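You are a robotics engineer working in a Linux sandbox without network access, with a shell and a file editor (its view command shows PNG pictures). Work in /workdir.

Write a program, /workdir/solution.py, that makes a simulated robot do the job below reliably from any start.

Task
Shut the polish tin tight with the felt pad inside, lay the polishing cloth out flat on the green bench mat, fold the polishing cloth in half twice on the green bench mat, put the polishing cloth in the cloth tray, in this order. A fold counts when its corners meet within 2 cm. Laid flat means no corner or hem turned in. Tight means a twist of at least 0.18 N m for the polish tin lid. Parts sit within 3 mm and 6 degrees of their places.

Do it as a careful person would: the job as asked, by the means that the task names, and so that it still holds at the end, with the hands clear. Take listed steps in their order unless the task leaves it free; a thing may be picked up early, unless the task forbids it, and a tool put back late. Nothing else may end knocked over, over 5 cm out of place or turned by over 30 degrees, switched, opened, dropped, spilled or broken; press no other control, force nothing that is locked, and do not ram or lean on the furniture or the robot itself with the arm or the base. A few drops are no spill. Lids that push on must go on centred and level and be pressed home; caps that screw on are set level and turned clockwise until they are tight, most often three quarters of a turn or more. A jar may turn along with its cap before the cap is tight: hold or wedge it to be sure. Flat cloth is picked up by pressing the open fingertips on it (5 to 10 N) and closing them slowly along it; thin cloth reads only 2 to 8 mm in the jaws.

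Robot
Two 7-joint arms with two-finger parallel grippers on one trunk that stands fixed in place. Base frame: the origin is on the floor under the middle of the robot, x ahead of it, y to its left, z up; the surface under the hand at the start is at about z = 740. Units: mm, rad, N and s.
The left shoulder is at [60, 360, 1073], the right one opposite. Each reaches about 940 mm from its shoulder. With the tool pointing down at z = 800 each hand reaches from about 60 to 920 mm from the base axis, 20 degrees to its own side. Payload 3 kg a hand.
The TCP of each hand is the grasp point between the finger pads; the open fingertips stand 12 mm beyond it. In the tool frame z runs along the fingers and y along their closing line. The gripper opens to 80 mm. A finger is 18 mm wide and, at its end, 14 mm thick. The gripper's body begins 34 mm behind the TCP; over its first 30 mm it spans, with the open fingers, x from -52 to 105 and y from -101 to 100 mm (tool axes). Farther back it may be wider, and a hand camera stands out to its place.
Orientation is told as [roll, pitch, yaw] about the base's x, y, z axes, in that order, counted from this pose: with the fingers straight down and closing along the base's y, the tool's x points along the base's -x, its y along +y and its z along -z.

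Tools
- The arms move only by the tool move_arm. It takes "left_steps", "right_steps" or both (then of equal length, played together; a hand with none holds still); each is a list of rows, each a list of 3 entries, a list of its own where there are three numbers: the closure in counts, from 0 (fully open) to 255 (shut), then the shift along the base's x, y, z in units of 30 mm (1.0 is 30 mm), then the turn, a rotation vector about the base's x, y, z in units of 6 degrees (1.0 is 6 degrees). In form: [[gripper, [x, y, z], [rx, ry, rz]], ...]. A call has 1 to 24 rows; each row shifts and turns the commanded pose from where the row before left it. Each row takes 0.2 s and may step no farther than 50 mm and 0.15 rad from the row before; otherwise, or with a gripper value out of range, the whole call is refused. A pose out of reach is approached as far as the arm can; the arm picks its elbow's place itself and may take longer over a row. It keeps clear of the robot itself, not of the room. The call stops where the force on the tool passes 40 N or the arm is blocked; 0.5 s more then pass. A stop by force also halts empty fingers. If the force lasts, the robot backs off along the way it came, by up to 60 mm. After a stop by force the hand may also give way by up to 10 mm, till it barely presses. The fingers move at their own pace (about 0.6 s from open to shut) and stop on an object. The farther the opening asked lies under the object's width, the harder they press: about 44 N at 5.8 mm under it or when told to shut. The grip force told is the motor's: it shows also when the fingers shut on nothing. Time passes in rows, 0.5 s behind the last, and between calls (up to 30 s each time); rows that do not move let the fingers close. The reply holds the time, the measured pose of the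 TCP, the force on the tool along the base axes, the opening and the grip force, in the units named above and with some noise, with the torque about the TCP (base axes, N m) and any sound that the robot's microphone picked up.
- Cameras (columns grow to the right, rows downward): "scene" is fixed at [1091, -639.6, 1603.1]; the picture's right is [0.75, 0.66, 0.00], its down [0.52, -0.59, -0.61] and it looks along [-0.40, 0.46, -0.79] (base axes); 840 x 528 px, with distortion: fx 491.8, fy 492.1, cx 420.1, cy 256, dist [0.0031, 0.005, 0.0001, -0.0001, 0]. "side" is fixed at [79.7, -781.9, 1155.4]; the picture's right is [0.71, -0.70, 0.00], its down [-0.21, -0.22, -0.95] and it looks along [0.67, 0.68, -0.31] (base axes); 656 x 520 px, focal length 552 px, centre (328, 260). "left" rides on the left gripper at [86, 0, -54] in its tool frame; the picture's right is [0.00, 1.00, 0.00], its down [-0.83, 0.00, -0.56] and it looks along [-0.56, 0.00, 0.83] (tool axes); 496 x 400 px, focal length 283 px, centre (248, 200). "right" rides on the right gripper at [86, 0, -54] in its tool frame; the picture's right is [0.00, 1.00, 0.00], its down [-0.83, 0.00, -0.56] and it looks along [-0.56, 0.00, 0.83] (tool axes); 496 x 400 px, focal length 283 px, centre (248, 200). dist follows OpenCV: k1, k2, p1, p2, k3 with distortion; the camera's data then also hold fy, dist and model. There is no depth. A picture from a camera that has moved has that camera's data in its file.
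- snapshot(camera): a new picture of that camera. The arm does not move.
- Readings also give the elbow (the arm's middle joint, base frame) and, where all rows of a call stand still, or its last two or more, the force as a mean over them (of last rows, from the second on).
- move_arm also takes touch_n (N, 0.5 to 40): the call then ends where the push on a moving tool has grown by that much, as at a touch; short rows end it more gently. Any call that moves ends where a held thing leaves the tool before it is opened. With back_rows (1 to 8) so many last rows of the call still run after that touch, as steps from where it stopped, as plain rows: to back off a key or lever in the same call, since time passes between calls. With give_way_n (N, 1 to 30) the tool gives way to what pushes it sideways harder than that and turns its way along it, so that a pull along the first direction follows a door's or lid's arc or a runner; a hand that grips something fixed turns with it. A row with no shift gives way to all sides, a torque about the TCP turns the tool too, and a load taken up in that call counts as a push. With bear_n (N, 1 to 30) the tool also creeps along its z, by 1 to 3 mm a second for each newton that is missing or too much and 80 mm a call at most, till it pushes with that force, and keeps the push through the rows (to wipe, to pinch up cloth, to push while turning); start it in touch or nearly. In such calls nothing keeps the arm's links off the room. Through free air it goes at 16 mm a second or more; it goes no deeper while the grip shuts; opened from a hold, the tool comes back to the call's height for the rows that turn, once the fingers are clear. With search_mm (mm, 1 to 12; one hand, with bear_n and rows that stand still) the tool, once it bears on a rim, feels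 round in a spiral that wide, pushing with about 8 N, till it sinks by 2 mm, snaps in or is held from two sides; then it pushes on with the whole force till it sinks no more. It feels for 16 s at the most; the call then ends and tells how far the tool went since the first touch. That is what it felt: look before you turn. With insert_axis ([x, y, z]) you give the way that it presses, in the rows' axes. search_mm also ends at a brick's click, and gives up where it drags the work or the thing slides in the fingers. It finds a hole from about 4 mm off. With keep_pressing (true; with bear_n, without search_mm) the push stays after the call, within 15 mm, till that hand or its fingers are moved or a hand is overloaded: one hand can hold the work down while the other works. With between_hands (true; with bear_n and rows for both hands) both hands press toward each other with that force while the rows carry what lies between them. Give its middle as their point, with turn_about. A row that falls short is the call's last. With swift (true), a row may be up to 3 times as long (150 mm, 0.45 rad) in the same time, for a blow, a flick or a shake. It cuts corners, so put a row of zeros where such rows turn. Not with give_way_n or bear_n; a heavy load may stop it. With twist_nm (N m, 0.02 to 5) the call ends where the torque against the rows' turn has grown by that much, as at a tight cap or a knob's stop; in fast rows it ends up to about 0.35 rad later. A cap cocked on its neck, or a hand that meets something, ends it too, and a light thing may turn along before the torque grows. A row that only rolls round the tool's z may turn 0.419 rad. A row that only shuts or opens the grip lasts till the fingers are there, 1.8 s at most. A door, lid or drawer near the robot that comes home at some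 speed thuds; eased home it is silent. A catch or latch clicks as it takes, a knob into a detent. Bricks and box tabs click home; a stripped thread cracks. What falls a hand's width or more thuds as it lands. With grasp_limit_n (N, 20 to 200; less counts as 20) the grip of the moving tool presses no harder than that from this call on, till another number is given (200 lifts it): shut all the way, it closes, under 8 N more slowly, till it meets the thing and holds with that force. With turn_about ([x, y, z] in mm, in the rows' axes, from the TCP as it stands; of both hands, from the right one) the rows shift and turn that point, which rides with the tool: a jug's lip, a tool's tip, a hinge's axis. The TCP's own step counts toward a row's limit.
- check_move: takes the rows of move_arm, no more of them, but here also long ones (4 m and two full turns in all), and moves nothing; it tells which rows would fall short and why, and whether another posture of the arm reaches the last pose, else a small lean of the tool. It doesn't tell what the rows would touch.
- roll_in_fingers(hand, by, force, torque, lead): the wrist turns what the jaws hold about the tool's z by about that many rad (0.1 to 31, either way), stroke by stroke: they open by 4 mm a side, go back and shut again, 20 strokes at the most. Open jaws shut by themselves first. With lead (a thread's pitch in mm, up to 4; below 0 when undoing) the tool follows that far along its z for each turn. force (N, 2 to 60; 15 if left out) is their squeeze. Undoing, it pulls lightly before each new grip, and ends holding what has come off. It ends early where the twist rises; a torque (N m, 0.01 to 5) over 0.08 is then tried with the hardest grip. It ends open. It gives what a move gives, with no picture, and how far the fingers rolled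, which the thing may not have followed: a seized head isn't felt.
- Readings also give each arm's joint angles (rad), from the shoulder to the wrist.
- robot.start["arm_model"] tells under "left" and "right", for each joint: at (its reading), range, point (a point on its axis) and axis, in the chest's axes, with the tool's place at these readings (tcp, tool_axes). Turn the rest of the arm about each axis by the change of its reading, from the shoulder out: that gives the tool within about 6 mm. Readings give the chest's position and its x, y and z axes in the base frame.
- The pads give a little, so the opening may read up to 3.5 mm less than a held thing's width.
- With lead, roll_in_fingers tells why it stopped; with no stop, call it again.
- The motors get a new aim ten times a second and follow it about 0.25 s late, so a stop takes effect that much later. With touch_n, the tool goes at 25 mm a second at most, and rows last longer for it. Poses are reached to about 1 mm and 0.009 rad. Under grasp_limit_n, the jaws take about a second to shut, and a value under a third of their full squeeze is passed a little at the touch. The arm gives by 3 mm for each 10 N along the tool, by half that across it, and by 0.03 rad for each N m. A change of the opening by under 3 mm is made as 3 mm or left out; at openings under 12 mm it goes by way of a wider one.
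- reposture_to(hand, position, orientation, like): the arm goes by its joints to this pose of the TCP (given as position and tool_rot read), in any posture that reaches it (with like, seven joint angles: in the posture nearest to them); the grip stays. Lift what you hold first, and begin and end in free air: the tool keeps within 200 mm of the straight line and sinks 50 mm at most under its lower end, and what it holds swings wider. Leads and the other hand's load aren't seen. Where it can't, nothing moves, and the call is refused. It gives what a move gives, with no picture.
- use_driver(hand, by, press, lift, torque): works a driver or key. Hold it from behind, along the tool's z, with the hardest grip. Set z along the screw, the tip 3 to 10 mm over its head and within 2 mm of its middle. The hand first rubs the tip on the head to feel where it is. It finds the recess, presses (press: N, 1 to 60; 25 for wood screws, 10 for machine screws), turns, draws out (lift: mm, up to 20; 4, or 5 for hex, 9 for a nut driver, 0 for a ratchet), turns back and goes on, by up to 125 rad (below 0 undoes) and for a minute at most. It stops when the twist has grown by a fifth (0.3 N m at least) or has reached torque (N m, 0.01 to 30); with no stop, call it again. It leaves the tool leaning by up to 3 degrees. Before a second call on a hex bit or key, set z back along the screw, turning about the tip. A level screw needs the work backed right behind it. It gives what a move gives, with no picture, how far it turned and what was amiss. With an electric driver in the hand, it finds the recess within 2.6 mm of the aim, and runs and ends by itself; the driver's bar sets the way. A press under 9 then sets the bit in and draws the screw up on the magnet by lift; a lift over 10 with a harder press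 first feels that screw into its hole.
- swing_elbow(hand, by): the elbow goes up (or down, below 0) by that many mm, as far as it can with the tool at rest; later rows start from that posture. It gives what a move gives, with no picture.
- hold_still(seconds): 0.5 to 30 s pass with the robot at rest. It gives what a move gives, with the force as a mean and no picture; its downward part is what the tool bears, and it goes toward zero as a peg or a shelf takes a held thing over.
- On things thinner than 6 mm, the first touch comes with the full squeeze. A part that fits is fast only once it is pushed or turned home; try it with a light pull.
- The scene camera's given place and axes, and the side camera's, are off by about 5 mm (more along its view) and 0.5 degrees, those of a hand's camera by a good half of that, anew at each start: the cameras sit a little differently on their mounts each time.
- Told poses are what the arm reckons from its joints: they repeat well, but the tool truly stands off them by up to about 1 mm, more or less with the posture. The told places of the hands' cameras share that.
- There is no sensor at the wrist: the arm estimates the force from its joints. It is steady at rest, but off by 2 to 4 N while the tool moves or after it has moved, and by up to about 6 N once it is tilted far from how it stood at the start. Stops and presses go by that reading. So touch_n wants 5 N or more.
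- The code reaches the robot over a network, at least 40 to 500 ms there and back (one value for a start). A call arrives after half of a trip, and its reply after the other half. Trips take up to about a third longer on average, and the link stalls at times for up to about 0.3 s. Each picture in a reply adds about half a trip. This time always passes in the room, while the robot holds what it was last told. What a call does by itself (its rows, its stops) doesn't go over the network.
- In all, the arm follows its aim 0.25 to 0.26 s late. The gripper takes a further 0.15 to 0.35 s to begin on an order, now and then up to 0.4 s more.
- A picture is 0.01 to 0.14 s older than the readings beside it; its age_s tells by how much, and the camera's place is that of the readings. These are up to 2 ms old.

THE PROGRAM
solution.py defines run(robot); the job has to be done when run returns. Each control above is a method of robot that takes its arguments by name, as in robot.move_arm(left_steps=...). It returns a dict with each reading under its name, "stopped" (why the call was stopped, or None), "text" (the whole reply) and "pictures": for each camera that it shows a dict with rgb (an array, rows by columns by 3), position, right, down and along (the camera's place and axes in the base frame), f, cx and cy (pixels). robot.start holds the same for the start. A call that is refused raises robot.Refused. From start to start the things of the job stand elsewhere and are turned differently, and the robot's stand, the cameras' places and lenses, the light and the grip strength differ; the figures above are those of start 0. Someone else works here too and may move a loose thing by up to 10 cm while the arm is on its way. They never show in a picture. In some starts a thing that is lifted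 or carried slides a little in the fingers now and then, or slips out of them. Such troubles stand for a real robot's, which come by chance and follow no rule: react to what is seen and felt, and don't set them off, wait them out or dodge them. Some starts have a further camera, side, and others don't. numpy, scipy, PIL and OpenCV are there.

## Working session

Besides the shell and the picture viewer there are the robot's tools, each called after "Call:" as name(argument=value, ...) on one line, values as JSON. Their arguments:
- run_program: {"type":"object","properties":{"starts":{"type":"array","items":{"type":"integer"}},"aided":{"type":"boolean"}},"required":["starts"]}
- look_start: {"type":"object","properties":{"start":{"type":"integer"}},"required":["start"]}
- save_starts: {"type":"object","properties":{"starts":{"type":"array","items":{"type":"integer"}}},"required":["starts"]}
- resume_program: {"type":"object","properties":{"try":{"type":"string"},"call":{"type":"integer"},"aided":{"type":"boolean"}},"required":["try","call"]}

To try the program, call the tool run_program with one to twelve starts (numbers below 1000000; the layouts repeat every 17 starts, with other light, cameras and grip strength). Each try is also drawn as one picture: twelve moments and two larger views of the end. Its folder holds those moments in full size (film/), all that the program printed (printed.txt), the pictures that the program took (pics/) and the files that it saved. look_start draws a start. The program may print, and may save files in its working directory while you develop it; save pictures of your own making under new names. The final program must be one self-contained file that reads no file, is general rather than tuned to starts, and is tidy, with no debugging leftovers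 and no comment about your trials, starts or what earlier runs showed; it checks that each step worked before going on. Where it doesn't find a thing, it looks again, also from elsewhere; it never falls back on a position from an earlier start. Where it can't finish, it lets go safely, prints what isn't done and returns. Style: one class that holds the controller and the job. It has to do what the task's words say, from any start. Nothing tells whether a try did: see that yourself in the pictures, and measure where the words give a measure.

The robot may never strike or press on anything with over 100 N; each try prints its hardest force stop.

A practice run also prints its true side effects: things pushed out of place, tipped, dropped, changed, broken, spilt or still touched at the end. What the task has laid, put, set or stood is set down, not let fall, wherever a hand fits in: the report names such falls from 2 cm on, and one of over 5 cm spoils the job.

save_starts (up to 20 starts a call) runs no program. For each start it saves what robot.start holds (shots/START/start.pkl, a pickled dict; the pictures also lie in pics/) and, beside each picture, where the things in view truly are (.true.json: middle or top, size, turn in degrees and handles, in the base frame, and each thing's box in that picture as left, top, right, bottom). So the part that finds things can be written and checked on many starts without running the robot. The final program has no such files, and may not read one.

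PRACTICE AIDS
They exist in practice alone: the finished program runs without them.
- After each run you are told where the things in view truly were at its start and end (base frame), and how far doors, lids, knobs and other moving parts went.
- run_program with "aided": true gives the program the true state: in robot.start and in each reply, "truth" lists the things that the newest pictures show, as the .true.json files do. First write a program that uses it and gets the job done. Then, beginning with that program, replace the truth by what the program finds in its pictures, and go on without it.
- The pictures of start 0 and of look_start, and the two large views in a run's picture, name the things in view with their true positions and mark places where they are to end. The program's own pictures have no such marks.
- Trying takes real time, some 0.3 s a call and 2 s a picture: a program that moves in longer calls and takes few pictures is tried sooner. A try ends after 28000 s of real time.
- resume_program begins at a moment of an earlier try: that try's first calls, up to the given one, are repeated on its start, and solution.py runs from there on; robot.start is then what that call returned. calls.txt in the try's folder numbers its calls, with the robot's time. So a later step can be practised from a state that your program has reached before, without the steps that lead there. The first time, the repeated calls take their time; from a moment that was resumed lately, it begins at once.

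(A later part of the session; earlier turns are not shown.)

```bash
cd /workdir/src; cat d_tin.py
```

```text
    # --------------------------------------------------------------- the tin

    @staticmethod
    def tone(disc, rgb):
        """What sets a disc off from the bench: its brightness or, for the tin's mouth, its warm colour."""
        if disc.warm:
            return np.log((rgb[..., 0] + 10.0) / (rgb[..., 2] + 10.0))
        return np.log(rgb.mean(2) + 10.0)

    def fit_circle(self, view, disc, centre):
        """The centre and radius of a bright top's edge nearest to a guess, and the share of it that is clear."""
        ways, radius = np.array([heading(angle) for angle in range(0, 360, 5)]), disc.radius
        for span in (3.0, 1.6):
            radii = radius + np.arange(-span, span + 0.01, 0.1)
            shade = self.tone(disc, self.colours(view, centre + ways[:, None] * radii[:, None], disc.top))
            fall = np.nan_to_num(-np.gradient(gaussian_filter1d(shade, 3.0, axis=1), 0.1, axis=1))
            weight = (fall - 0.6 * fall.max(1, keepdims=True)).clip(1e-9)
            points = centre + ways * (weight @ radii / weight.sum(1))[:, None]
            fit = least_squares(lambda circle: np.linalg.norm(points - circle[:2], axis=1) - circle[2],
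                                [*centre, radius], loss="cauchy", f_scale=0.3)
            centre, radius = fit.x[:2], fit.x[2]
        return centre, radius, np.mean((np.abs(fit.fun) < 0.8) & (fall.max(1) > 0.05))

    def circles(self, view, disc, spot, reach):
        """Fits of the few places near a spot that look most like a disc's top."""
        low, high = np.round(spot - reach - disc.radius), spot + reach + disc.radius
        shade = self.tone(disc, self.plan_view(view, low, high, disc.top))
        slopes = np.nan_to_num(np.dstack(np.gradient(cv2.GaussianBlur(shade, (0, 0), 1.0))[::-1]))
        score = sum(np.roll(np.tanh(slopes @ way.astype(np.float32) / -0.06),
                            -np.round(disc.radius * way[::-1]).astype(int), (0, 1))
                    for way in map(heading, range(0, 360, 10)))
        peaks = np.argwhere((score == maximum_filter(score, 25)) & (score > 10.0))
        return [self.fit_circle(view, disc, peak[::-1] + low) for peak in peaks[np.argsort(-score[tuple(peaks.T)])][:4]]

    def discs_seen(self, disc, spot, reach, slack=0.0):
        """The centres near a spot where the last picture shows a disc of the right size."""
        fits = sorted(self.circles(self.view, disc, spot, reach), key=lambda fit: -fit[2])
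        return [centre for centre, radius, share in fits
                if abs(radius - disc.radius) < 1.1 + 2.0 * slack and share > disc.clear - slack
                and (disc not in (PAD, LID) or self.tin is None or np.linalg.norm(centre - self.tin) > 40.0)]

    def search(self, disc, last):
        """Yield where a disc may be: first where it was last, then what is seen from several places beside the mat."""
        if last is not None:
            yield last
        beside = np.array([self.mat[:, 0].mean(), self.mat[1, 1] + 130.0])
        for offset in ((0, 0), (-90, -60), (90, -60), (0, 120)):
            spot = beside + offset
            self.move({"left": [(at(spot - [75, 0], 1000.0), tool_axes(0, -10), None)]}, settle=2)
            self.view = self.look("left")
            self.neighbours = self.discs_seen(PAD, spot, 210.0, 0.15) + self.discs_seen(TIN, spot, 210.0, 0.15)
            yield from self.discs_seen(disc, spot, 210.0, 0.15)

    def clearance(self, spot, own):
        """How far a spot is from the nearest of the round things, leaving out the one at its own place."""
        return min([np.linalg.norm(spot - other) for other in self.neighbours if np.linalg.norm(own - other) > 25.0],
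                   default=np.inf)

    def free_yaw(self, centre):
        """The yaw that keeps the open fingers round a centre clear of its neighbours."""
        def room(yaw):
            return min(85.0, *(self.clearance(centre + side * heading(yaw + 90.0), centre) for side in (-50.0, 50.0)))
        return max((0, -20, 20, -40, 40, -60, 60, -80, 80), key=room)

    def locate(self, disc, last=None, yaw=None):
        """Bring the left hand beside a disc and give its centre as seen from close by."""
        for guess in self.search(disc, last):
            for _ in range(3):
                turn = self.free_yaw(guess) if yaw is None else yaw
                spot = at(guess + 48.0 * heading(turn), HOVER_Z)
                self.move({"left": [(spot, self.lean_to_reach("left", spot, turn, 20)[1], None)]}, settle=2)
                self.view = self.look("left")
                seen = self.discs_seen(disc, guess, 100.0)
                if not seen:
                    break
                if np.linalg.norm(seen[0] - guess) < 12.0:
                    return seen[0]
                guess = seen[0]
        raise Unfinished(f"the {disc.name} is not found")

    def holds(self, disc):
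        return self.opening["left"] == 0.0 and abs(self.width("left") + 1.0 - 2.0 * disc.radius) < 5.0

    def release(self, disc):
        self.move({"left": [(None, None, 2.0 * disc.radius + 11.0)]}, settle=2)
        self.move({"left": [(at(self.position("left"), HOVER_Z), None, None)]})
        self.move({"left": [(None, None, OPEN)]})

    def set_down(self, disc, place, axes):
        """Put a disc back on the bench, if it is still held, and lift the open hand."""
        if self.holds(disc):
            self.move({"left": [(at(self.position("left"), 812.0), None, None), (at(place, 812.0), axes, None),
                                (place + [0, 0, 12], axes, None)]}, step=20.0)
            self.move({"left": [(place, axes, None)]}, step=4.0, touch_n=8.0)
        self.release(disc)

    def take(self, disc, depth, grip):
        """Pick a disc off the bench, its top that far below the TCP, and give the pose it was taken in.

        A disc beyond the upright hand's reach is first set nearer.
        """
        for _ in range(7):
            centre = self.locate(disc)
            lean, axes = self.lean_to_reach("left", at(centre + [8, 0], disc.top), most=26)
            axes = axes if lean else tool_axes(self.yaw("left"))
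            place = at(centre - 8.0 * axes[:2, 2], disc.top + depth + FINGER_HALF_WIDTH * np.sin(np.radians(lean)))
            opening = min(2.0 * disc.radius + 20.0, OPEN)
            if (self.move({"left": [(at(place, HOVER_Z), axes, opening), (at(place, 785.0), axes, opening)]})
                    and self.move({"left": [(place, axes, opening)]}, step=10.0, settle=2, touch_n=12.0)):
                self.move({"left": [(None, None, 0.0)]}, settle=2, grasp_limit_n=grip)
                print("   gripped", self.width("left"), lean, self.position("left") - place)
            if not (self.holds(disc) and self.move({"left": [(at(place, 805.0), axes, None)]}, step=12.0)):
                self.release(disc)
            elif lean:
                outward = bearing(centre - SHOULDER["left"][:2])
                spots = [SHOULDER["left"][:2] + 770.0 * heading(outward + turn) for turn in (0, 3, -3, 6, -6, 9, 12)]
                spot = max(spots, key=lambda spot: min(self.clearance(spot, centre), spot[1] - self.mat[1, 1] + 50, 90))
                self.set_down(disc, at(spot, place[2]), axes)
            else:
                return place, axes
        raise Unfinished(f"the {disc.name} can't be picked up")

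    def touch_tin(self, disc, touch_z):
        """Lower a held disc over the tin till the hand feels it; give how much too high that was, or None."""
        yaw = self.yaw("left")
        for _ in range(3):
            tin, axes = self.locate(TIN, self.tin, yaw), tool_axes(yaw)
            self.tin = tin
            self.move({"left": [(at(tin, HOVER_Z), axes, None), (at(tin, touch_z + 14.0), axes, None)]}, 20.0, 2)
            if self.holds(disc):
                self.move({"left": [(at(tin, touch_z - 6.0), axes, None)]}, step=2.0, touch_n=6.0)
            print("   touch", self.position("left"), bool(self.reading["stopped"]))
            if not self.holds(disc):
                break
            if self.reading["stopped"]:
                return self.position("left")[2] - touch_z
            self.move({"left": [(at(tin, HOVER_Z), axes, None)]}, step=12.0)
        return None

    def insert_pad(self):
        self.tin = self.locate(TIN)
        for _ in range(5):
            pose = self.take(PAD, 6.0, 20.0)
            excess = self.touch_tin(PAD, TIN.top + FINGERTIP)
            if excess is not None and excess < 2.5:
                self.rise(["left"], 2.5)
                self.release(PAD)
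            else:
                self.set_down(PAD, *pose)
            tin = self.tin = self.locate(TIN, self.tin)
            red, green, _ = self.plan_view(self.view, tin - 10.0, tin + 10.0, PAD_IN_TIN.top).mean((0, 1))
            print("   pad?", red / green, self.circles(self.view, PAD_IN_TIN, tin, 6.0)[:1])
            if red < 1.12 * green and self.discs_seen(PAD_IN_TIN, tin, 6.0):
                return
        raise Unfinished("the felt pad is not in the tin")

    def twist(self, angle, force, torque):
        """Press down and turn the left hand clockwise; give the angle turned and whether the torque ended it."""
        start, opening = self.yaw("left"), self.opening["left"]
        turn = [0.0, 0.0, -np.radians(angle) / 17]
        self.play({"left": [(opening, STILL, STILL)] * 7 + [(opening, STILL, turn)] * 17},
                  bear_n=force, twist_nm=torque)
        print("   turned", round(start - self.yaw("left")), self.position("left"), bool(self.reading["stopped"]))
        return start - self.yaw("left"), "torque" in (self.reading["stopped"] or "")

    def start_thread(self):
        """Press the held lid on the neck and turn it; give the angle turned if it sank with the thread, else 0."""
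        for options in ({}, {"search_mm": 4.0}):
            self.play({"left": [(0.0, STILL, STILL)] * 10}, bear_n=12.0, **options)
            print("   pressed", self.position("left"), self.reading["left_force"], options)
            if self.position("left")[2] < NECK_Z + 1.5:
                break
        height, turned = self.position("left")[2], 0.0
        for _ in range(4):
            if turned < 90.0 and self.holds(LID):
                turned += self.twist(self.yaw("left") + 190.0, 10.0, 0.25)[0]
        threaded = self.holds(LID) and turned >= 90.0 and height - self.position("left")[2] > turned / 180.0
        return turned if threaded else 0.0

    def seat_lid(self):
        """Start the lid on the tin's thread and let it go; give the angle turned."""
        for _ in range(5):
            place, axes = self.take(LID, 3.0, 200.0)
            yaw = self.yaw("left")
            turned = self.touch_tin(LID, NECK_Z) is not None and self.start_thread()
            self.rise(["left"], 0.3 * max(self.reading["left_force"][2], 0.0))
            if turned:
                self.tin = self.position("left")[:2]
                self.release(LID)
                self.move({"left": [(None, tool_axes(self.yaw("left") / 2), None)]})
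                return turned
            self.move({"left": [(None, tool_axes(turn), None) for turn in np.linspace(self.yaw("left"), yaw, 3)]})
            self.set_down(LID, place, axes)
        raise Unfinished("the lid is not on the tin")

    def tighten_lid(self, turned):
        """Turn the lid tight with the fingertips pressed on its top.

        Pressed down with 30 N the tin bears about 0.3 N m before it turns along. The torque reading is rough,
        so the lid counts as tight only when it has stopped three strokes running, or seven short of a full turn.
        """
        stops = 0
        for _ in range(20):
            self.tin = self.locate(LID_ON_TIN, self.tin, 0.0)
            if stops >= (3 if turned > 350.0 else 7):
                print("   total", turned)
                return
            self.move({"left": [(at(self.tin, 812.0), tool_axes(), 34.0), (at(self.tin, 798.0), None, None)]}, settle=2)
            angle, stopped = self.twist(34.0 if stops or turned > 350.0 else 120.0, 30.0, 0.23)
            turned += angle
            stops = 0 if not stopped else stops + 1 if angle < 20.0 else 1
            self.rise(["left"], 30.0)
        raise Unfinished("the lid is not tight")

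    def shut_tin(self):
        self.insert_pad()
        self.tighten_lid(self.seat_lid())
```

```bash
cd /workdir/src; cat e_spread.py
```

```text
    # ------------------------------------------------------- laying the cloth flat

    def parked(self, hand):
        return at((640.0, 0.85 * SHOULDER[hand][1]), 940.0), tool_axes(), None

    def view_from_above(self, spot):
        """Look down on a spot of the bench with the right hand's camera, the left hand out of the way."""
        self.move({"left": [self.parked("left")],
                   "right": [(at(spot - [75, 0], 1040.0), tool_axes(0, -10), OPEN)]})
        return self.look("right")

    def patch(self, views, colour, z):
        """The outline of what has that colour in all the views."""
        low, high = np.array([480.0, -620.0]), np.array([1060.0, 330.0])
        masks = [self.painted(self.plan_view(view, low, high, z), colour) for view in views]
        return self.outline(np.all(masks, axis=0), low)

    def find(self, name, colour, z, spot, off_centre):
        """The outline of a coloured thing, looked for from above a spot and then from either side of it."""
        for spot in spot + np.array([[0, 0], [0, 180], [0, -180]]):
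            for _ in range(3):
                self.view = self.view_from_above(spot)
                outline = self.patch([self.view], colour, z)
                if outline is None:
                    break
                middle = (outline.min(0) + outline.max(0)) / 2
                if np.linalg.norm(middle - spot) < off_centre:
                    return outline
                spot = middle
        raise Unfinished(f"the {name} is not found")

    def find_cloth(self, spot):
        return self.find("cloth", "yellow", CLOTH_Z, spot, 140.0)

    @staticmethod
    def stroke(hand, outline, spot, shift, depth):
        """A drag by a shift, begun as near to a spot as the depth inside the outline and the hand's reach allow."""
        low = outline.min(0) - 2
        mask = np.zeros((np.ptp(outline, axis=0) + 5).astype(int)[::-1], np.uint8)
        cv2.fillPoly(mask, [np.round(outline - low).astype(np.int32)], 1)
        depths = cv2.distanceTransform(mask, cv2.DIST_L2, cv2.DIST_MASK_PRECISE)
        starts = np.argwhere(depths >= min(depth, depths.max()))[:, ::-1] + low
        stretch = np.linalg.norm([starts - SHOULDER[hand][:2], starts + shift - SHOULDER[hand][:2]], axis=2).max(0)
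        start = starts[(np.linalg.norm(starts - spot, axis=1) + 10.0 * (stretch - DRAG_REACH).clip(0)).argmin()]
        return start, start + shift

    def drag(self, strokes, force=7.0):
        """Press shut fingertips on the cloth and slide it; strokes maps a hand to (from, to)."""
        paths = {hand: [self.parked(hand)] * 3 for hand in HANDS}
        for hand, (start, end) in strokes.items():
            far = max(start, end, key=lambda spot: np.linalg.norm(spot - SHOULDER[hand][:2]))
            lean, axes = self.lean_to_reach(hand, at(far, 765.0), most=26)
            sine, cosine = np.sin(np.radians(lean)), np.cos(np.radians(lean))
            edge = FINGERTIP * sine - FINGER_HALF_WIDTH * cosine * (lean > 3)
            spot = start - edge * unit(far - SHOULDER[hand][:2])
            height = CLOTH_Z + 8.0 + FINGERTIP * cosine + FINGER_HALF_WIDTH * sine
            slant = unit(end - start) * 30.0 * (np.linalg.norm(end - start) > 60.0)
            paths[hand] = [(at(spot + slant, 820.0), axes, 0.0), (at(spot + slant, height + 25.0), axes, 0.0),
                           (at(spot, height), axes, 0.0)]
        if not self.move(paths):
            self.rise(strokes, 40.0)
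            return
        count = min(int(max(np.linalg.norm(end - start) for start, end in strokes.values()) / 8.0) + 1, 18)
        self.play({hand: [(0.0, STILL, STILL)] * 6 + [(0.0, at((end - start) / count, 0), STILL)] * count
                   for hand, (start, end) in strokes.items()}, bear_n=force, insert_axis=[0, 0, -1])
        self.rise(strokes, 40.0)

    @staticmethod
    def corner(outline, place):
        """The sharp tip of an outline that is nearest to a place and on that side of the cloth, or None."""
        winding, angles = np.sign(cv2.contourArea(outline, True)), []
        for span in (16, 9):
            back, ahead = np.roll(outline, span, axis=0) - outline, np.roll(outline, -span, axis=0) - outline
            angles.append(np.degrees(np.arctan2(winding * (ahead[:, 0] * back[:, 1] - ahead[:, 1] * back[:, 0]),
                                                (ahead * back).sum(1))) % 360.0)
        angles = np.mean(angles, axis=0)
        spokes = outline - outline.mean(0)
        facing = spokes @ unit(place - outline.mean(0)) > 0.75 * np.linalg.norm(spokes, axis=1)
        tips = np.flatnonzero(facing & (angles < 128.0) & (angles <= minimum_filter1d(angles, 19, mode="wrap")))
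        if not len(tips):
            return None
        best = tips[np.linalg.norm(outline[tips] - place, axis=1).argmin()]
        return (outline[best] - unit(back[best] + ahead[best])).astype(float)

    def corners_near(self, outline, places):
        """The outline's tips at the places where corners are expected; a place itself where it shows none."""
        tips = [self.corner(outline, place) for place in places]
        return np.array([place if tip is None or np.linalg.norm(tip - place) > 15.0 else tip
                         for place, tip in zip(places, tips)])

    @staticmethod
    def hem_dent(outline, first, second, outward):
        """The point where the hem between two corner places stays farthest short of them, and by how much."""
        share = (outline - first) @ (second - first) / np.sum((second - first) ** 2)
        short = (first - outline) @ outward
        hem = np.flatnonzero((np.abs(share - 0.5) < 0.38) & (short < CLOTH_SIDE / 3))
        if not len(hem):
            return (first + second) / 2, 0.0
        hem = hem[short[hem] > short[hem].max() - 1.5]
        deepest = hem[np.abs(share[hem] - np.median(share[hem])).argmin()]
        return outline[deepest].astype(float), short[deepest]

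    def spreading_strokes(self, outline, places, slack):
        """The drags that bring the cloth nearer to lying flat with its corners at the places; none if it does."""
        cover = cv2.contourArea(outline) / CLOTH_SIDE ** 2
        if cover < 0.45:
            strokes = {}
            for hand, side, edge in (("left", 1, self.mat[1]), ("right", -1, self.mat[0])):
                tip = outline[(side * outline[:, 1]).argmax()]
                strokes[hand] = self.stroke(hand, outline, tip, np.array([0.0, edge[1] - side * 11.0 - tip[1]]), 10.0)
            return strokes
        faults, tucked = [], []
        for place, diagonal in zip(places, DIAGONALS):
            outermost = outline[(outline @ diagonal).argmax()]
            corner = self.corner(outline, place)
            if cover > 0.78 and (corner is None or np.linalg.norm(outermost - corner) > 70.0):
                tucked.append((place, unit(diagonal), (place - outermost) @ unit(diagonal)))
                continue
            corner = outermost if corner is None else corner
            faults.append((np.linalg.norm(place - corner), corner, place - corner))
        if tucked and all(size < 25.0 for size, _, _ in faults):
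            place, outward, flap = tucked[0]
            start = place - outward * (2.0 * flap + 35.0)
            return {"left" if outward[1] > 0 else "right": (start, start - outward * (2.0 * flap + 25.0))}
        if max(size for size, _, _ in faults) < 25.0:
            for index in (0, 1, 3):
                outward = (DIAGONALS[index] + DIAGONALS[(index + 1) % 4]) / 2
                spot, short = self.hem_dent(outline, places[index], places[(index + 1) % 4], outward)
                faults.append((short, spot, outward * short))
        strokes = {}
        for size, spot, miss in sorted(faults, key=lambda fault: -fault[0]):
            hand = "left" if spot[1] + miss[1] > places[:, 1].mean() else "right"
            clear = hand not in strokes and all(np.linalg.norm(spot - start) > 300.0 for start, _ in strokes.values())
            if clear and size > (4.5 if strokes else slack):
                strokes[hand] = self.stroke(hand, outline, spot, miss + 3.0 * unit(miss), 6.0 if size > 60.0 else 14.0)
        return strokes

    def lay_flat(self):
        """Drag the cloth's corners and hems out till it lies flat and square on the mat; give its corners."""
        middle = self.mat.mean(0)
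        half = CLOTH_SIDE / 2
        centre = np.array([self.mat[0, 0] + half + 18.0,
                           np.clip(0.0, self.mat[0, 1] + half + 35.0, self.mat[1, 1] - half - 35.0)])
        places = centre + DIAGONALS * half - np.outer(DIAGONALS[:, 0], [0.0, SHEAR])
        for attempt in range(30):
            outline = self.find_cloth(middle)
            if 0.45 < cv2.contourArea(outline) / CLOTH_SIDE ** 2 < 0.75:
                self.move({"right": [(at(middle - [0, 150], 980.0), tool_axes(60), OPEN)]}, settle=1)
                shared = self.patch([self.view, self.look("right")], "yellow", CLOTH_Z)
                outline = outline if shared is None else shared
            strokes = self.spreading_strokes(outline, places, np.interp(attempt, [13, 25], [7.0, 14.0]))
            if not strokes:
                return self.corners_near(outline, places)
            self.drag(strokes)
        raise Unfinished("the cloth does not lie flat")
```

```bash
cd /workdir/src; cat f_fold.py g_fold2.py
```

```text
    # --------------------------------------------------------------- folding

    def pair(self, middle, z, angle, half, lean=0.0, trail=0.0):
        """Poses of both hands at the ends of a line, fingers closing across it and cameras outside.

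        The left wrist leans outward and the right one aside, which keeps the arms apart on a short line.
        """
        left, right = at(middle + half * heading(angle), z), at(middle - half * heading(angle), z)
        axes = tool_axes(angle - 180.0, lean) if lean else self.lean_to_reach("left", left, angle - 180.0)[1]
        return {"left": (left, axes, None),
                "right": (right, tool_axes(angle, trail, angle - 90.0), None)}

    def carry(self, pairs, **options):
        return self.move({hand: [poses[hand] for poses in pairs] for hand in HANDS}, **options)

    @staticmethod
    def edge_on(outline, spot, way):
        """Where a line through a spot crosses the outline, nearest to that spot."""
        aside = np.abs((outline - spot) @ [-way[1], way[0]])
        along = (outline - spot) @ way
        near = along[(aside < 30.0) & (np.abs(along) < 40.0)]
        return spot + way * np.median(near) if len(near) else spot

    def press_down(self, forces, unloaded):
        """Lower the hands step by step till each bears its force, counted from the reading in free air."""
        for _ in range(6):
            lack = {hand: force + unloaded[hand] - self.load(hand) for hand, force in forces.items()}
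            print("  lack", np.array(list(lack.values())), np.array([self.position(hand)[2] for hand in forces]))
            if all(abs(force) < 1.5 for force in lack.values()):
                return
            self.play({hand: [(self.opening[hand], [0, 0, -np.clip(0.6 * force, -3.0, 6.0)], STILL)]
                       + [(self.opening[hand], STILL, STILL)] * 4 for hand, force in lack.items()})

    def pinch(self, grips, opening):
        """Press the open fingertips on the cloth and close them along it; grips maps a hand to (spot, axes, force)."""
        for _ in range(4):
            self.move({hand: [(at(spot, 790.0), axes, opening)] for hand, (spot, axes, _) in grips.items()}, settle=3)
            unloaded = {hand: self.load(hand) for hand in grips}
            self.move({hand: [(at(spot, 761.0), axes, opening)] for hand, (spot, axes, _) in grips.items()},
                      step=10.0, settle=3)
            self.press_down({hand: force for hand, (_, _, force) in grips.items()}, unloaded)
            self.play({hand: [(0.0, STILL, STILL)] for hand in grips}, grasp_limit_n=200)
            self.play({hand: [(0.0, [0, 0, 0.25 * force], STILL)] * 2 + [(0.0, STILL, STILL)] * 4
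                       for hand, (_, _, force) in grips.items()})
            print("  pinched", [self.width(hand) for hand in grips])
            grips = {hand: grip for hand, grip in grips.items() if not 1.2 < self.width(hand) < 12.0}
            if not grips:
                return True
            opening += 6.0
        return False

    def put_back(self, grips):
        """Lower the hands to where they took the cloth."""
        self.move({hand: [(at(spot, max(self.position(hand)[2] - 40.0, 766.0)), axes, None), (at(spot, 766.0), axes, None)]
                   for hand, (spot, axes, _) in grips.items()}, step=15.0)

    def let_go(self, hands, opening=22.0):
        self.move({hand: [(None, None, opening)] for hand in hands}, settle=1)
        self.rise(hands, 60.0)

    def smooth_off(self, way, wipes):
        """Let go at a crease, and slide the fingers behind it toward it, which takes up the upper layers' excess."""
        unloaded = {hand: self.load(hand) for hand in HANDS}
        self.play({hand: [(opening, at(4.2 * way, 0.0), STILL) for opening in (13.0, 22.0, 30.0)]
                   + [(30.0, STILL, STILL)] * 3 for hand in HANDS})
        self.move({hand: [(at(self.position(hand)[:2] - 3.0 * way, 764.0), None, None)] for hand in HANDS}, settle=3)
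        self.press_down(dict.fromkeys(HANDS, 5.0), unloaded)
        self.move({hand: [(self.position(hand) + at(wipes[hand] * way, 0.0), None, None)] for hand in HANDS},
                  step=3.5, settle=2)
        self.rise(HANDS, 60.0)

    def lift_cloth(self, grips, opening, poses):
        """Pinch the cloth with both hands and lift it through the poses; a hand that loses it pinches again."""
        empty = grips
        for _ in range(4):
            if not self.pinch(empty, opening):
                break
            if self.carry(poses, step=20.0):
                return True
            self.put_back(grips)
            empty = {hand: grip for hand, grip in grips.items() if self.width(hand) < 1.2}
            print("  lost", list(empty))
            if not empty:
                break
        return False

    def lay_over(self, crease, angle, way, half, slide, *leans):
        """Draw the hanging cloth over the mat, so that its layers trail out taut, and let go at the crease."""
        poses = [self.pair(crease - way * back + heading(angle) * slide * min((back - 18.0) / 87.0, 1.0), z, angle, half,
                           *leans) for back, z in LAY_PATH]
        return self.carry(poses[:1], step=25.0, settle=3) and self.carry(poses[1:], step=18.0)

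    def fold_across(self, corners):
        """Lift the flat cloth by the middle of its side hems and lay it down doubled."""
        hems = {"left": corners[[0, 3]], "right": corners[[1, 2]]}
        middle, line = corners.mean(0), hems["left"].mean(0) - hems["right"].mean(0)
        hover = self.pair(middle, 905.0, bearing(line), CLOTH_SIDE / 2 - 10.0)
        self.move({hand: [(*hover[hand][:2], OPEN)] for hand in HANDS}, settle=2)
        spots = {}
        for hand, inward in (("left", -unit(line)), ("right", unit(line))):
            outline = self.patch([self.look(hand)], "yellow", CLOTH_Z)
            if outline is None:
                return False
            middle = self.corners_near(outline, hems[hand]).mean(0)
            spots[hand] = self.edge_on(outline, middle, inward) + 16.0 * inward + [OFF[hand], 0.0]
        middle, line = (spots["left"] + spots["right"]) / 2, spots["left"] - spots["right"]
        angle, half = bearing(line), np.linalg.norm(line) / 2
        grips = {"left": (spots["left"], tool_axes(angle - 180.0), 8.0), "right": (spots["right"], tool_axes(angle), 8.0)}
        way = heading(-SKEW)
        crease = np.array([self.mat[0, 0] + 162.0, self.mat[:, 1].mean()]) + way * CLOTH_SIDE / 4
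        done = (self.lift_cloth(grips, W1, [self.pair(middle, z, angle, half + TENSION) for z in (850.0, 945.0)])
                and self.lay_over(crease, 90.0 - SKEW, way, half + TENSION, SLIDE1))
        if not done:
            self.put_back(grips)
        self.let_go(HANDS)
        return done

    def peer_at(self, targets, lean=12.0):
        """Close, slanting pictures of the cloth; targets maps a hand to (spot, heading to look along)."""
        paths = {hand: [self.parked(hand)] for hand in HANDS}
        for hand, (spot, way) in targets.items():
            axes = tool_axes(bearing(way), lean)
            camera = at(spot, CLOTH_Z) - 150.0 * axes @ CAMERA_AXES[2]
            paths[hand] = [(camera - axes @ CAMERA_PLACE, axes, OPEN)]
        self.move(paths, settle=2)
        return {hand: self.look(hand) for hand in targets}

    def layer_edges(self, view, spot, inward, length, widest=25.0):
        """How far inward of a spot the cloth begins, and how much farther an upper layer's dark edge lies (or 0)."""
        depths, sides = np.arange(-25.0, widest + 25.0, 0.25), np.arange(-length / 2, length / 2 + 0.1, 1.0)
        spots = spot + depths[None, :, None] * inward + sides[:, None, None] * np.array([-inward[1], inward[0]])
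        rgb = np.nan_to_num(self.colours(view, spots, CLOTH_Z))
        begins = (np.cumsum(self.painted(rgb, "yellow"), axis=1) > 4).argmax(1) - 4
        shade = np.log(cv2.GaussianBlur(rgb[..., 0], (0, 0), sigmaX=1.2, sigmaY=1.0) + 5.0)
        valley = np.minimum(np.roll(shade, 6, axis=1), np.roll(shade, -6, axis=1)) - shade
        gaps, slopes = np.meshgrid(np.arange(2.0, widest, 0.25), np.arange(-0.16, 0.161, 0.01))
        hem = np.polyval(np.polyfit(sides, depths[begins], 1), sides)
        lines = hem + gaps[..., None] + slopes[..., None] * sides
        darkness = map_coordinates(valley, np.broadcast_arrays(np.arange(len(sides)), (lines - depths[0]) * 4), order=1)
        darkness = darkness.clip(-0.1, 0.1).mean(2)
        self.dark = darkness.max()
        return hem.mean(), gaps.flat[darkness.argmax()] * (darkness.max() > 0.02)

    def folded_corners(self, way):
        """The outline of the folded cloth and its corners: near left, near right, far right, far left."""
        outline = self.find_cloth(self.mat.mean(0))
        diagonals = DIAGONALS @ [way, [-way[1], way[0]]]
        return outline, outline[(outline @ diagonals.T).argmax(0)].astype(float)

    @staticmethod
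    def is_rectangle(outline, length, width):
        sides = sorted(cv2.minAreaRect(outline)[1])
        print("  rect", np.array(sides), round(cv2.contourArea(outline) / (length * width), 2))
        return (-20.0 < sides[1] - length < 45.0 and -20.0 < sides[0] - width < 45.0
                and 0.88 < cv2.contourArea(outline) / (length * width) < 1.25)

    def match_corners(self):
        """Slide the upper layer of the once folded cloth till the corners meet; give its outline and tips, or None."""
        for attempt in range(7):
            outline, tips = self.folded_corners(heading(-SKEW))
            if not self.is_rectangle(outline, CLOTH_SIDE, CLOTH_SIDE / 2):
                break
            side = unit(tips[3] - tips[2])
            way = np.array([side[1], -side[0]])
            ends = {"left": (tips[0], tips[3], -side), "right": (tips[1], tips[2], side)}
            views = self.peer_at({hand: (tip, way + inward) for hand, (tip, _, inward) in ends.items()})
            aside, short = np.zeros(2), {}
            for hand, (tip, end, inward) in ends.items():
                aside += inward * self.layer_edges(views[hand], tip + 28.0 * way, inward, 26.0)[1]
                excess = max(2.0 * (end - tip) @ way - CLOTH_SIDE, 0.0)
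                widest = max(25.0, excess + 15.0)
                short[hand] = self.layer_edges(views[hand], tip + 28.0 * inward, way, 26.0, widest)[1] or -excess
            print("  match", "aside", aside @ side, "short", short)
            fits = {hand: -12.0 < gap < 3.5 + attempt / 2 for hand, gap in short.items()}
            if np.linalg.norm(aside) < 3.5 + attempt / 2 and all(fits.values()):
                return outline, tips
            strokes = {}
            for hand, (tip, end, inward) in ends.items():
                shift = -0.85 * aside - way * (short[hand] + 2.0) * (not fits[hand])
                shift = shift + 3.0 * unit(shift)
                start = (end - 70.0 * way if shift @ way > 0 else tip + (max(short[hand], 0.0) + 22.0) * way)
                start = start + inward * (22.0 + max(aside @ inward, 0.0))
                if shift.any():
                    strokes[hand] = (start, start + shift)
            self.drag(strokes)
        return None

    def fold_along(self, outline, tips):
        """Lift the doubled cloth by the middle of its hems and of its crease and lay it down in four layers."""
        hem, back = tips[:2].mean(0), tips[2:].mean(0)
        way = unit(back - hem)
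        side = np.array([-way[1], way[0]])
        stations = [np.mean([self.edge_on(outline, spot + sign * CLOTH_SIDE / 2 * side, side) for sign in (-1, 1)], 0)
                    for spot in (hem + 40.0 * way, back - 40.0 * way)]
        print("  MID edge-tips", (stations[0] - hem) @ side, (stations[1] - back) @ side)
        hem = hem + side * ((stations[0] - hem) @ side + LEAD[0])
        back = back + side * ((stations[1] - back) @ side + LEAD[1])
        back = self.edge_on(outline, back, way) - INSET * way
        way = unit(back - hem)
        for _ in range(3):
            view = self.peer_at({"left": (hem, way)})["left"]
            edges = np.array([self.layer_edges(view, hem + aside * side, way, 30.0) for aside in (-26.0, 26.0)])
            lower, upper = edges[:, 0].max(), edges.sum(1).min()
            print("  edges", edges.ravel())
            if upper - lower > 10.5:
                break
            start = hem + way * (upper + 16.0)
            self.drag({"left": (start, start + way * (15.0 - upper + lower))})
        hem = hem + way * (max(lower + 3.5, upper - 8.5) + 3.8)
        middle, half, angle = (hem + back) / 2, np.linalg.norm(back - hem) / 2, bearing(way) + 180.0
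        hover = self.pair(middle, 830.0, angle, half, 24.0)
        self.move({hand: [hover[hand]] for hand in HANDS})
        grips = {"left": (hem, hover["left"][1], LFORCE), "right": (back, tool_axes(angle), FORCE)}
        poses = [self.pair(middle, z, angle, half + TENSION, 24.0, trail) for z, trail in ((810.0, 0.0), (945.0, 15.0))]
        done = (self.lift_cloth(grips, WR, poses)
                and self.lay_over(self.mat[0] + [130.0, 60.0], SPINE_HEADING - 90.0, heading(SPINE_HEADING), half + TENSION, SLIDE, 24.0, 18.0))
        if done:
            upright = (self.position("right") - at(3.7 * heading(SPINE_HEADING), 0.0), tool_axes(SPINE_HEADING - 90.0), None)
            self.move({"left": [(None, None, None)], "right": [upright]}, settle=3)
            self.smooth_off(heading(SPINE_HEADING), WIPE)
        else:
            self.put_back(grips)
            self.let_go(HANDS)
        return done
```

```bash
cd /workdir/src; cat h_tray.py i_job.py; cat ../dev/e74.py; cat ../dev/var.sh; cat ../dev/sum.sh
```

```text
    # ------------------------------------------------------- putting the cloth away

    def take_corner(self, spot, way):
        """Squeeze the folded cloth's closed corner from both sides, the fingertips skimming the mat."""
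        axes = tool_axes(bearing(way))
        self.move({"left": [self.parked("left")], "right": [(at(spot, 830.0), axes, SW)]})
        self.move({"right": [(at(spot, 790.0), axes, SW)]}, settle=3)
        unloaded = {"right": self.load("right")}
        self.move({"right": [(at(spot, 761.0), axes, SW)]}, step=10.0, settle=3)
        self.press_down({"right": 6.0}, unloaded)
        self.play({"right": [(SW, [0, 0, SUP], STILL)] + [(SW, STILL, STILL)] * 2 + [(0.0, STILL, STILL)]})
        self.play({"right": [(0.0, STILL, STILL)] + [(0.0, [0, 0, 2.0], STILL)] * 2 + [(0.0, STILL, STILL)] * 3})
        print("  raked", self.width("right"), self.position("right"))
        return 1.2 < self.width("right") < 16.0

    def draw_into_tray(self, outline, tray, depth):
        """Draw the folded cloth by its closed corner over the tray's rim and let it go inside."""
        angle = (cv2.minAreaRect(outline)[2] + 55.0) % 90.0 - 55.0
        way, across = heading(angle - 45.0), heading(angle + 45.0)
        reach = (outline @ way).max()
        flanks = outline[np.abs(outline @ way - reach + 18.0) < 1.5] @ across
        print("  tray", tray.ravel(), "angle", angle)
        if self.take_corner((reach - depth) * way + (flanks.min() + flanks.max()) / 2 * across, way):
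            start, goal = self.position("right"), tray.mean(0) + GOAL
            path = [(start + at(5.0 * way, 30.0), None, None), (at(start[:2] + 35.0 * way, Z1), None, None)]
            path *= bool(start[1] > tray[1, 1])
            path += [(at(goal - back * heading(WAY), z), tool_axes(YAW), None) for back, z in TPATH
                     if back == 0.0 or (goal - back * heading(WAY))[1] < start[1]]
            self.move({"right": path}, step=TSTEP)
        self.let_go(["right"], 20.0)

    def centre_in_tray(self, outline, tray):
        """Press two spread fingertips on the cloth, and slide and turn it till it lies square in the tray."""
        centre, _, angle = cv2.minAreaRect(outline)
        turn = -((angle + 45.0) % 90.0 - 45.0)
        axes, shift = tool_axes(-turn / 2), tray.mean(0) - centre
        print("  centre", shift, turn)
        self.move({"right": [(at(centre, z), axes, 60.0) for z in (830.0, 772.0)]}, step=30.0)
        count = int(min(max(np.linalg.norm(shift) / 4.0, abs(turn) / 2.5), 15.0)) + 1
        glide = (60.0, at(shift / count, 0.0), [0.0, 0.0, np.radians(turn / count)])
        self.play({"right": [(60.0, STILL, STILL)] * 8 + [glide] * count}, bear_n=7.0, insert_axis=[0, 0, -1])
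        self.rise(["right"], 60.0)

    def put_away(self):
        """Bring the folded cloth into the tray; False if it came out of its folds on the mat."""
        spot = self.mat[0] + [CLOTH_SIDE / 2, CLOTH_SIDE / 2]
        beside = np.array([self.mat[:, 0].mean(), self.mat[0, 1] - 150.0])
        for attempt in range(7):
            rim = self.find("cloth tray", "blue", TRAY_RIM_Z, beside, 50.0)
            tray = np.array([rim.min(0), rim.max(0)], float)
            outline = self.find("cloth", "yellow", CLOTH_Z + 3.0, spot, 60.0)
            folded = self.is_rectangle(outline, CLOTH_SIDE / 2, CLOTH_SIDE / 2)
            margin = min((outline - tray[0]).min(), (tray[1] - outline).min())
            print("  margin", margin)
            if margin > 10.0 - attempt and folded:
                return True
            if margin > 10.0:
                raise Unfinished("the cloth has come out of its folds in the tray")
            if margin > -45.0:
                self.centre_in_tray(outline, tray)
                spot = tray.mean(0)
            elif folded or outline[:, 1].min() < tray[1, 1]:
                self.draw_into_tray(outline, tray, 12.0 + 4.0 * min(attempt, 2))
                spot = self.position("right")[:2] + [-60.0, CLOTH_SIDE / 4]
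            else:
                return False
        raise Unfinished("the cloth does not lie inside the tray")

    # --------------------------------------------------------------- the job

    def prepare(self):
        """Calibrate the hand cameras and find the mat."""
        for hand in HANDS:
            picture = self.robot.start["pictures"][hand]
            for _ in range(3):
                if self.calibrate(hand, picture):
                    break
                self.rise([hand], -40.0, settle=2)
                picture = self.robot.snapshot(camera=hand)["pictures"][hand]
        outline = self.find("bench mat", "green", MAT_Z, np.array([750.0, 0.0]), 25.0)
        self.mat = np.array([outline.min(0), outline.max(0)], float)

    def fold_and_put_away(self):
        """Do the cloth's steps; whenever a fold goes wrong, lay the cloth flat and begin again."""
        for _ in range(4):
            self.steps_done = 1
            corners = self.lay_flat()
            self.steps_done = 2
            doubled = self.fold_across(corners) and self.match_corners()
            if doubled and self.fold_along(*doubled):
                self.steps_done = 3
                if self.put_away():
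                    self.steps_done = 4
                    return
        self.steps_done = 2
        raise Unfinished("the folds do not come out even")

    def withdraw(self):
        """Set down whatever is still held, and park both hands."""
        for hand in HANDS:
            if self.opening[hand] == 0.0 and self.width(hand) > 1.2:
                self.move({hand: [(at(self.position(hand), 758.0), None, None)]}, step=5.0, touch_n=8.0)
                self.move({hand: [(None, None, min(self.width(hand) + 20.0, OPEN))]}, settle=3)
            if self.position(hand)[2] < HOVER_Z:
                self.rise([hand], 70.0)
        self.move({hand: [self.parked(hand)] for hand in HANDS})

    def run(self):
        try:
            self.prepare()
            self.shut_tin()
            self.fold_and_put_away()
        except (Unfinished, self.robot.Refused) as problem:
            print(f"Stopped: {problem}. Not done: {'; '.join(STEPS[self.steps_done:])}.")
        self.withdraw()
class D(Dev):
    def pinch(s,grips,*a):
        P=np.array(s.robot.truth['polishing cloth']['own_corners']); ok=PolishJob.pinch(s,grips,*a)
        s.look('left'); Q=np.array(s.robot.truth['polishing cloth']['own_corners']); print('PULL',np.linalg.norm((P-Q)[:,:2],axis=1)); return ok
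    def fold_along(s,*a):
        ok=super().fold_along(*a); fin2(s); return ok
    def draw_into_tray(s,o,t,w):
        super().draw_into_tray(o,t,w); fin(s,t.mean(0))
    def centre_in_tray(s,o,t):
        super().centre_in_tray(o,t); fin(s,t.mean(0))
    def shut_tin(s):
        if TIN_TOO: super().shut_tin()
TIN_TOO=0
def run(robot):
    global SLIDE
    j=D(Spy(robot)); h=int(j.position('right')[0]*10+j.position('left')[1]*10)%2; SLIDE=(24.,48.)[h]; print('WIPE1',SLIDE); j.run()
#!/bin/bash
# var.sh exp start 'A=1;B=2'
cd /workdir/dev; ./m2.sh $1 $2; echo "$3" >> /workdir/solution.py; echo "print('VAR $3')" >> /workdir/solution.py
python tab.py $1; for r in /workdir/runs/$1_*; do L=$r/log.txt; echo $(basename $r | cut -c10-) $(grep WIPE1 $L) m$(grep -c ' match ' $L) e$(grep ' edges' $L | tail -1 | tr -d '[]' | awk '{printf "%.0f,%.0f",$3,$5}') w$(grep "pinched" $L | tail -1| sed 's/[^0-9. ]//g') $(grep PULL $L | tail -1 | sed -E 's/\.[0-9]*//g') max $(grep FOLD2 $L | awk '{print $NF}') $(grep -E 'raked|Stopped' $L | cut -c1-40 | awk '{print $1,$2}') $(grep -c 'stop=stop' $L)st $(grep -c 'left the tool' $L)slip; done; grep -l Traceback /workdir/runs/$1_*/printed.txt; python dm.py 8 0.6 "$1_*/d*_fold2.png" "$1_*/d*_tray.png"
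```

```bash
cd /workdir; cat src_167/g_match.py; cat src_167/i_job.py | sed -n 14,30p; ls dev | tr '\n' ' '; cat dev/tab.py; cat dev/m2.sh; sed -n 1,200p dev/harness.py 2>/dev/null | head -120
```

```text
    def top_edge(self, view, spot, inward):
        """How far inward of a spot the innermost step in shade lies, which is the top layer's edge, and its slant."""
        depths, sides = np.arange(-15.0, 55.0, 0.25), np.arange(-11.0, 11.1)
        spots = spot + depths[None, :, None] * inward + sides[:, None, None] * np.array([-inward[1], inward[0]])
        red = np.nan_to_num(self.colours(view, spots, PACKET_Z))[..., 0]
        shade = np.log(cv2.GaussianBlur(red, (0, 0), sigmaX=1.2, sigmaY=1.0) + 5.0)
        step = 8.0 * (gaussian_filter1d(shade, 2.5, order=1) - gaussian_filter1d(shade, 10.0, order=1).clip(0.0))
        gaps, slants = np.meshgrid(np.arange(-8.0, 40.0, 0.25), np.arange(-0.36, 0.361, 0.015))
        lines = gaps[..., None] + slants[..., None] * sides
        strength = map_coordinates(step, np.broadcast_arrays(np.arange(len(sides)), (lines - depths[0]) * 4), order=1)
        clear = strength.clip(-0.06, 0.06).mean(2).max(0) > 0.026
        if not clear.any():
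            return 0.0, 0.0
        innermost = np.abs(gaps - gaps[0, clear].max() + 1.0) <= 1.5
        best = np.where(innermost, strength.clip(-0.2, 0.2).mean(2), -1.0).argmax()
        return gaps.flat[best], slants.flat[best]

    def top_corner(self, tip, ways):
        """The corner of the box round all layers at a tip, and how far along the ways the top layer's lies from it."""
        view = self.peer_at({"right": (tip, ways.sum(0))}, PLEAN)["right"]
        grid = np.dstack(np.meshgrid(np.arange(-35.0, 30.0, 0.5), np.arange(-35.0, 30.0, 0.5)))
        cloth = self.painted(self.colours(view, tip + grid @ ways, PACKET_Z), "yellow")
        cloth = cv2.medianBlur(cloth.astype(np.uint8), 5) > 0
        if not cloth.any():
            raise Unfinished("the folded cloth's corners are not seen")
        box = tip + grid[cloth].min(0) @ ways
        down = self.top_edge(view, box + 32.0 * ways[0], ways[1])[0]
        along = self.top_edge(view, box + (down + 14.0) * ways[1], ways[0])[0]
        down, slant = self.top_edge(view, box + (along + 14.0) * ways[0], ways[1])
        return box, np.array([along, down - 14.0 * slant])

    def even_top_layer(self, outline):
        """Slide the top layer of the twice folded cloth till its corner lies just inside the other three."""
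        outward = self.spine_of(outline)[1]
        ways = np.array([heading(bearing(outward) + 90.0), outward])
        tip = outline[(outline @ ways.sum(0)).argmin()].astype(float)
        for _ in range(NTRY):
            tip, gap = self.top_corner(tip, ways)
            miss = np.array(AIM) - gap
            if gap[0] < 3.5:
                miss[0] = BLIND + 0.3 * max(-miss[1], 0.0)
            print("  top gap", gap, "miss", miss)
            if abs(miss[0]) < TOL[0] and miss[1] > -TOL[1]:
                return True
            miss[1] = min(miss[1], 0.0)
            start = tip + (gap + [PX if miss[0] > 0 else 22.0, PY]) @ ways
            self.drag({"right": (start, start + (miss + 3.5 * unit(miss)) @ ways)})
        return False
        self.mat = np.array([outline.min(0), outline.max(0)], float)

    def fold_and_put_away(self):
        """Do the cloth's steps; whenever a fold goes wrong, lay the cloth flat and begin again."""
        for _ in range(4):
            self.steps_done = 1
            corners = self.lay_flat()
            self.steps_done = 2
            doubled = self.fold_across(corners) and self.match_corners()
            if doubled and self.fold_along(*doubled):
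                self.steps_done = 3
                if self.put_away():
                    self.steps_done = 4
                    return
        self.steps_done = 2
        raise Unfinished("the folds do not come out even")

all.sh base.py cal.py col.py disc.py dm.py ds.pkl ds.py ds2.py ds3.py e1.py e10.py e11.py e12.py e13.py e14.py e15.py e16.py e17.py e18.py e19.py e2.py e20.py e21.py e22.py e23.py e24.py e25.py e26.py e27.py e28.py e29.py e3.py e30.py e31.py e32.py e33.py e34.py e35.py e36.py e37.py e38.py e39.py e4.py e40.py e41.py e42.py e43.py e44.py e45.py e46.py e47.py e48.py e49.py e5.py e50.py e51.py e52.py e53.py e54.py e55.py e56.py e57.py e58.py e59.py e6.py e60.py e61.py e62.py e63.py e64.py e65.py e66.py e67.py e68.py e69.py e7.py e70.py e71.py e72.py e73.py e74.py e75.py e76.py e77.py e78.py e79.py e8.py e80.py e81.py e82.py e84.py e85.py e86.py e87.py e88.py e89.py e9.py e90.py e91.py e92.py e93.py e94.py e95.py e96.py e97.py e98.py f2.sh full.sh h.py last.sh lastn.sh m2.sh mix.py mk.sh mont.py off.py r2.sh show.py sum.sh t1.py t2.py t3.py t4.py tab.py tin.sh tops.sh tr.py var.sh vis.py import sys,glob,re,numpy as np
np.set_printoptions(precision=0,suppress=True,linewidth=200,formatter={'float':lambda v:f'{v:4.0f}'})
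R=[]
for n in sys.argv[1:]:
  for f in sorted(glob.glob(f'/workdir/runs/{n}_*/log.txt')):
    L=open(f).read().split('\n')
    def c(l): return np.array([[float(a),float(b)] for a,b in re.findall(r'[ABCD]\((-?\d+),(-?\d+),',l)])
    try:
        tb=[l for l in L if 'T-B' in l]; t0=np.array(re.findall(r'-?\d+\.\d*',tb[0]),float); t=np.array(re.findall(r'-?\d+\.\d*',tb[-1]),float)
        h=c([l for l in L if 'HANG' in l][-1]); F=[c(l) for l in L if 'FOLD2' in l]; m=F[0]; e=F[-1]
    except IndexError: continue
    g=lambda p:[p[0,0]-p[3,0],p[1,0]-p[2,0],p[3,0]-p[2,0]]; y=lambda p:[p[0,1]-p[3,1],p[1,1]-p[2,1],p[3,1]-p[2,1]]
    r=np.r_[t0[0],t0[2],t[0],t[2],g(h),g(m),y(m),g(e),y(e)]; R.append(r)
    print(f.split('/')[3][4:],r[:2],r[2:4],'hang',r[4:7],'mat',r[7:10],r[10:13],'tray',r[13:16],r[16:19])
for r in (np.mean(R,0),np.std(R,0)): print('       ',r[:2],r[2:4],'hang',r[4:7],'mat',r[7:10],r[10:13],'tray',r[13:16],r[16:19])
#!/bin/bash
# m2.sh exp.py [start whose calibration a resumed run uses]
cd /workdir/dev
cat /workdir/src/[a-y]_*.py h.py > /workdir/solution.py
python - "$2" >> /workdir/solution.py <<'P'
import sys,glob
from off import *
s=sys.argv[1] or '0'
for r in sorted(glob.glob(f'/workdir/runs/*_start{s}')):
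    if os.path.exists(r+'/pics/000_left.png') and os.path.exists(r+'/pics/000_right.png'):
        j=job2(r); print('CAL =',{h:(j.mount[h].tolist(),j.white[h].tolist()) for h in HANDS}); break
P
cat $1 >> /workdir/solution.py
```

```bash
cd /workdir; for n in $(ls runs | cut -c1-3 | sort -u | tail -45); do c=$(ls -d runs/${n}_* | wc -l); v=$(cat runs/${n}_*/printed.txt 2>/dev/null | grep -m1 VAR); t=$(cat runs/${n}_*/log.txt 2>/dev/null | grep -c -i -E 'top|even'); echo $n $c $v $t; done
```

```text
126 3 26
127 1 3
128 1 1
129 1 5
130 1 0
131 1 4
132 1 1
133 1 2
134 1 2
135 1 1
136 12 318
137 12 264
138 1 7
139 1 2
140 1 5
141 1 4
142 1 4
143 1 0
144 1 0
145 12 255
146 1 1
147 1 1
148 1 2
149 1 2
150 1 2
151 1 3
152 1 7
153 1 3
154 1 3
155 1 1
156 1 1
157 1 1
158 1 1
159 1 1
160 1 1
161 1 1
162 1 3
163 1 3
164 1 2
165 1 2
166 1 2
167 12 184
168 12 289
169 12 189
170 12 189
```

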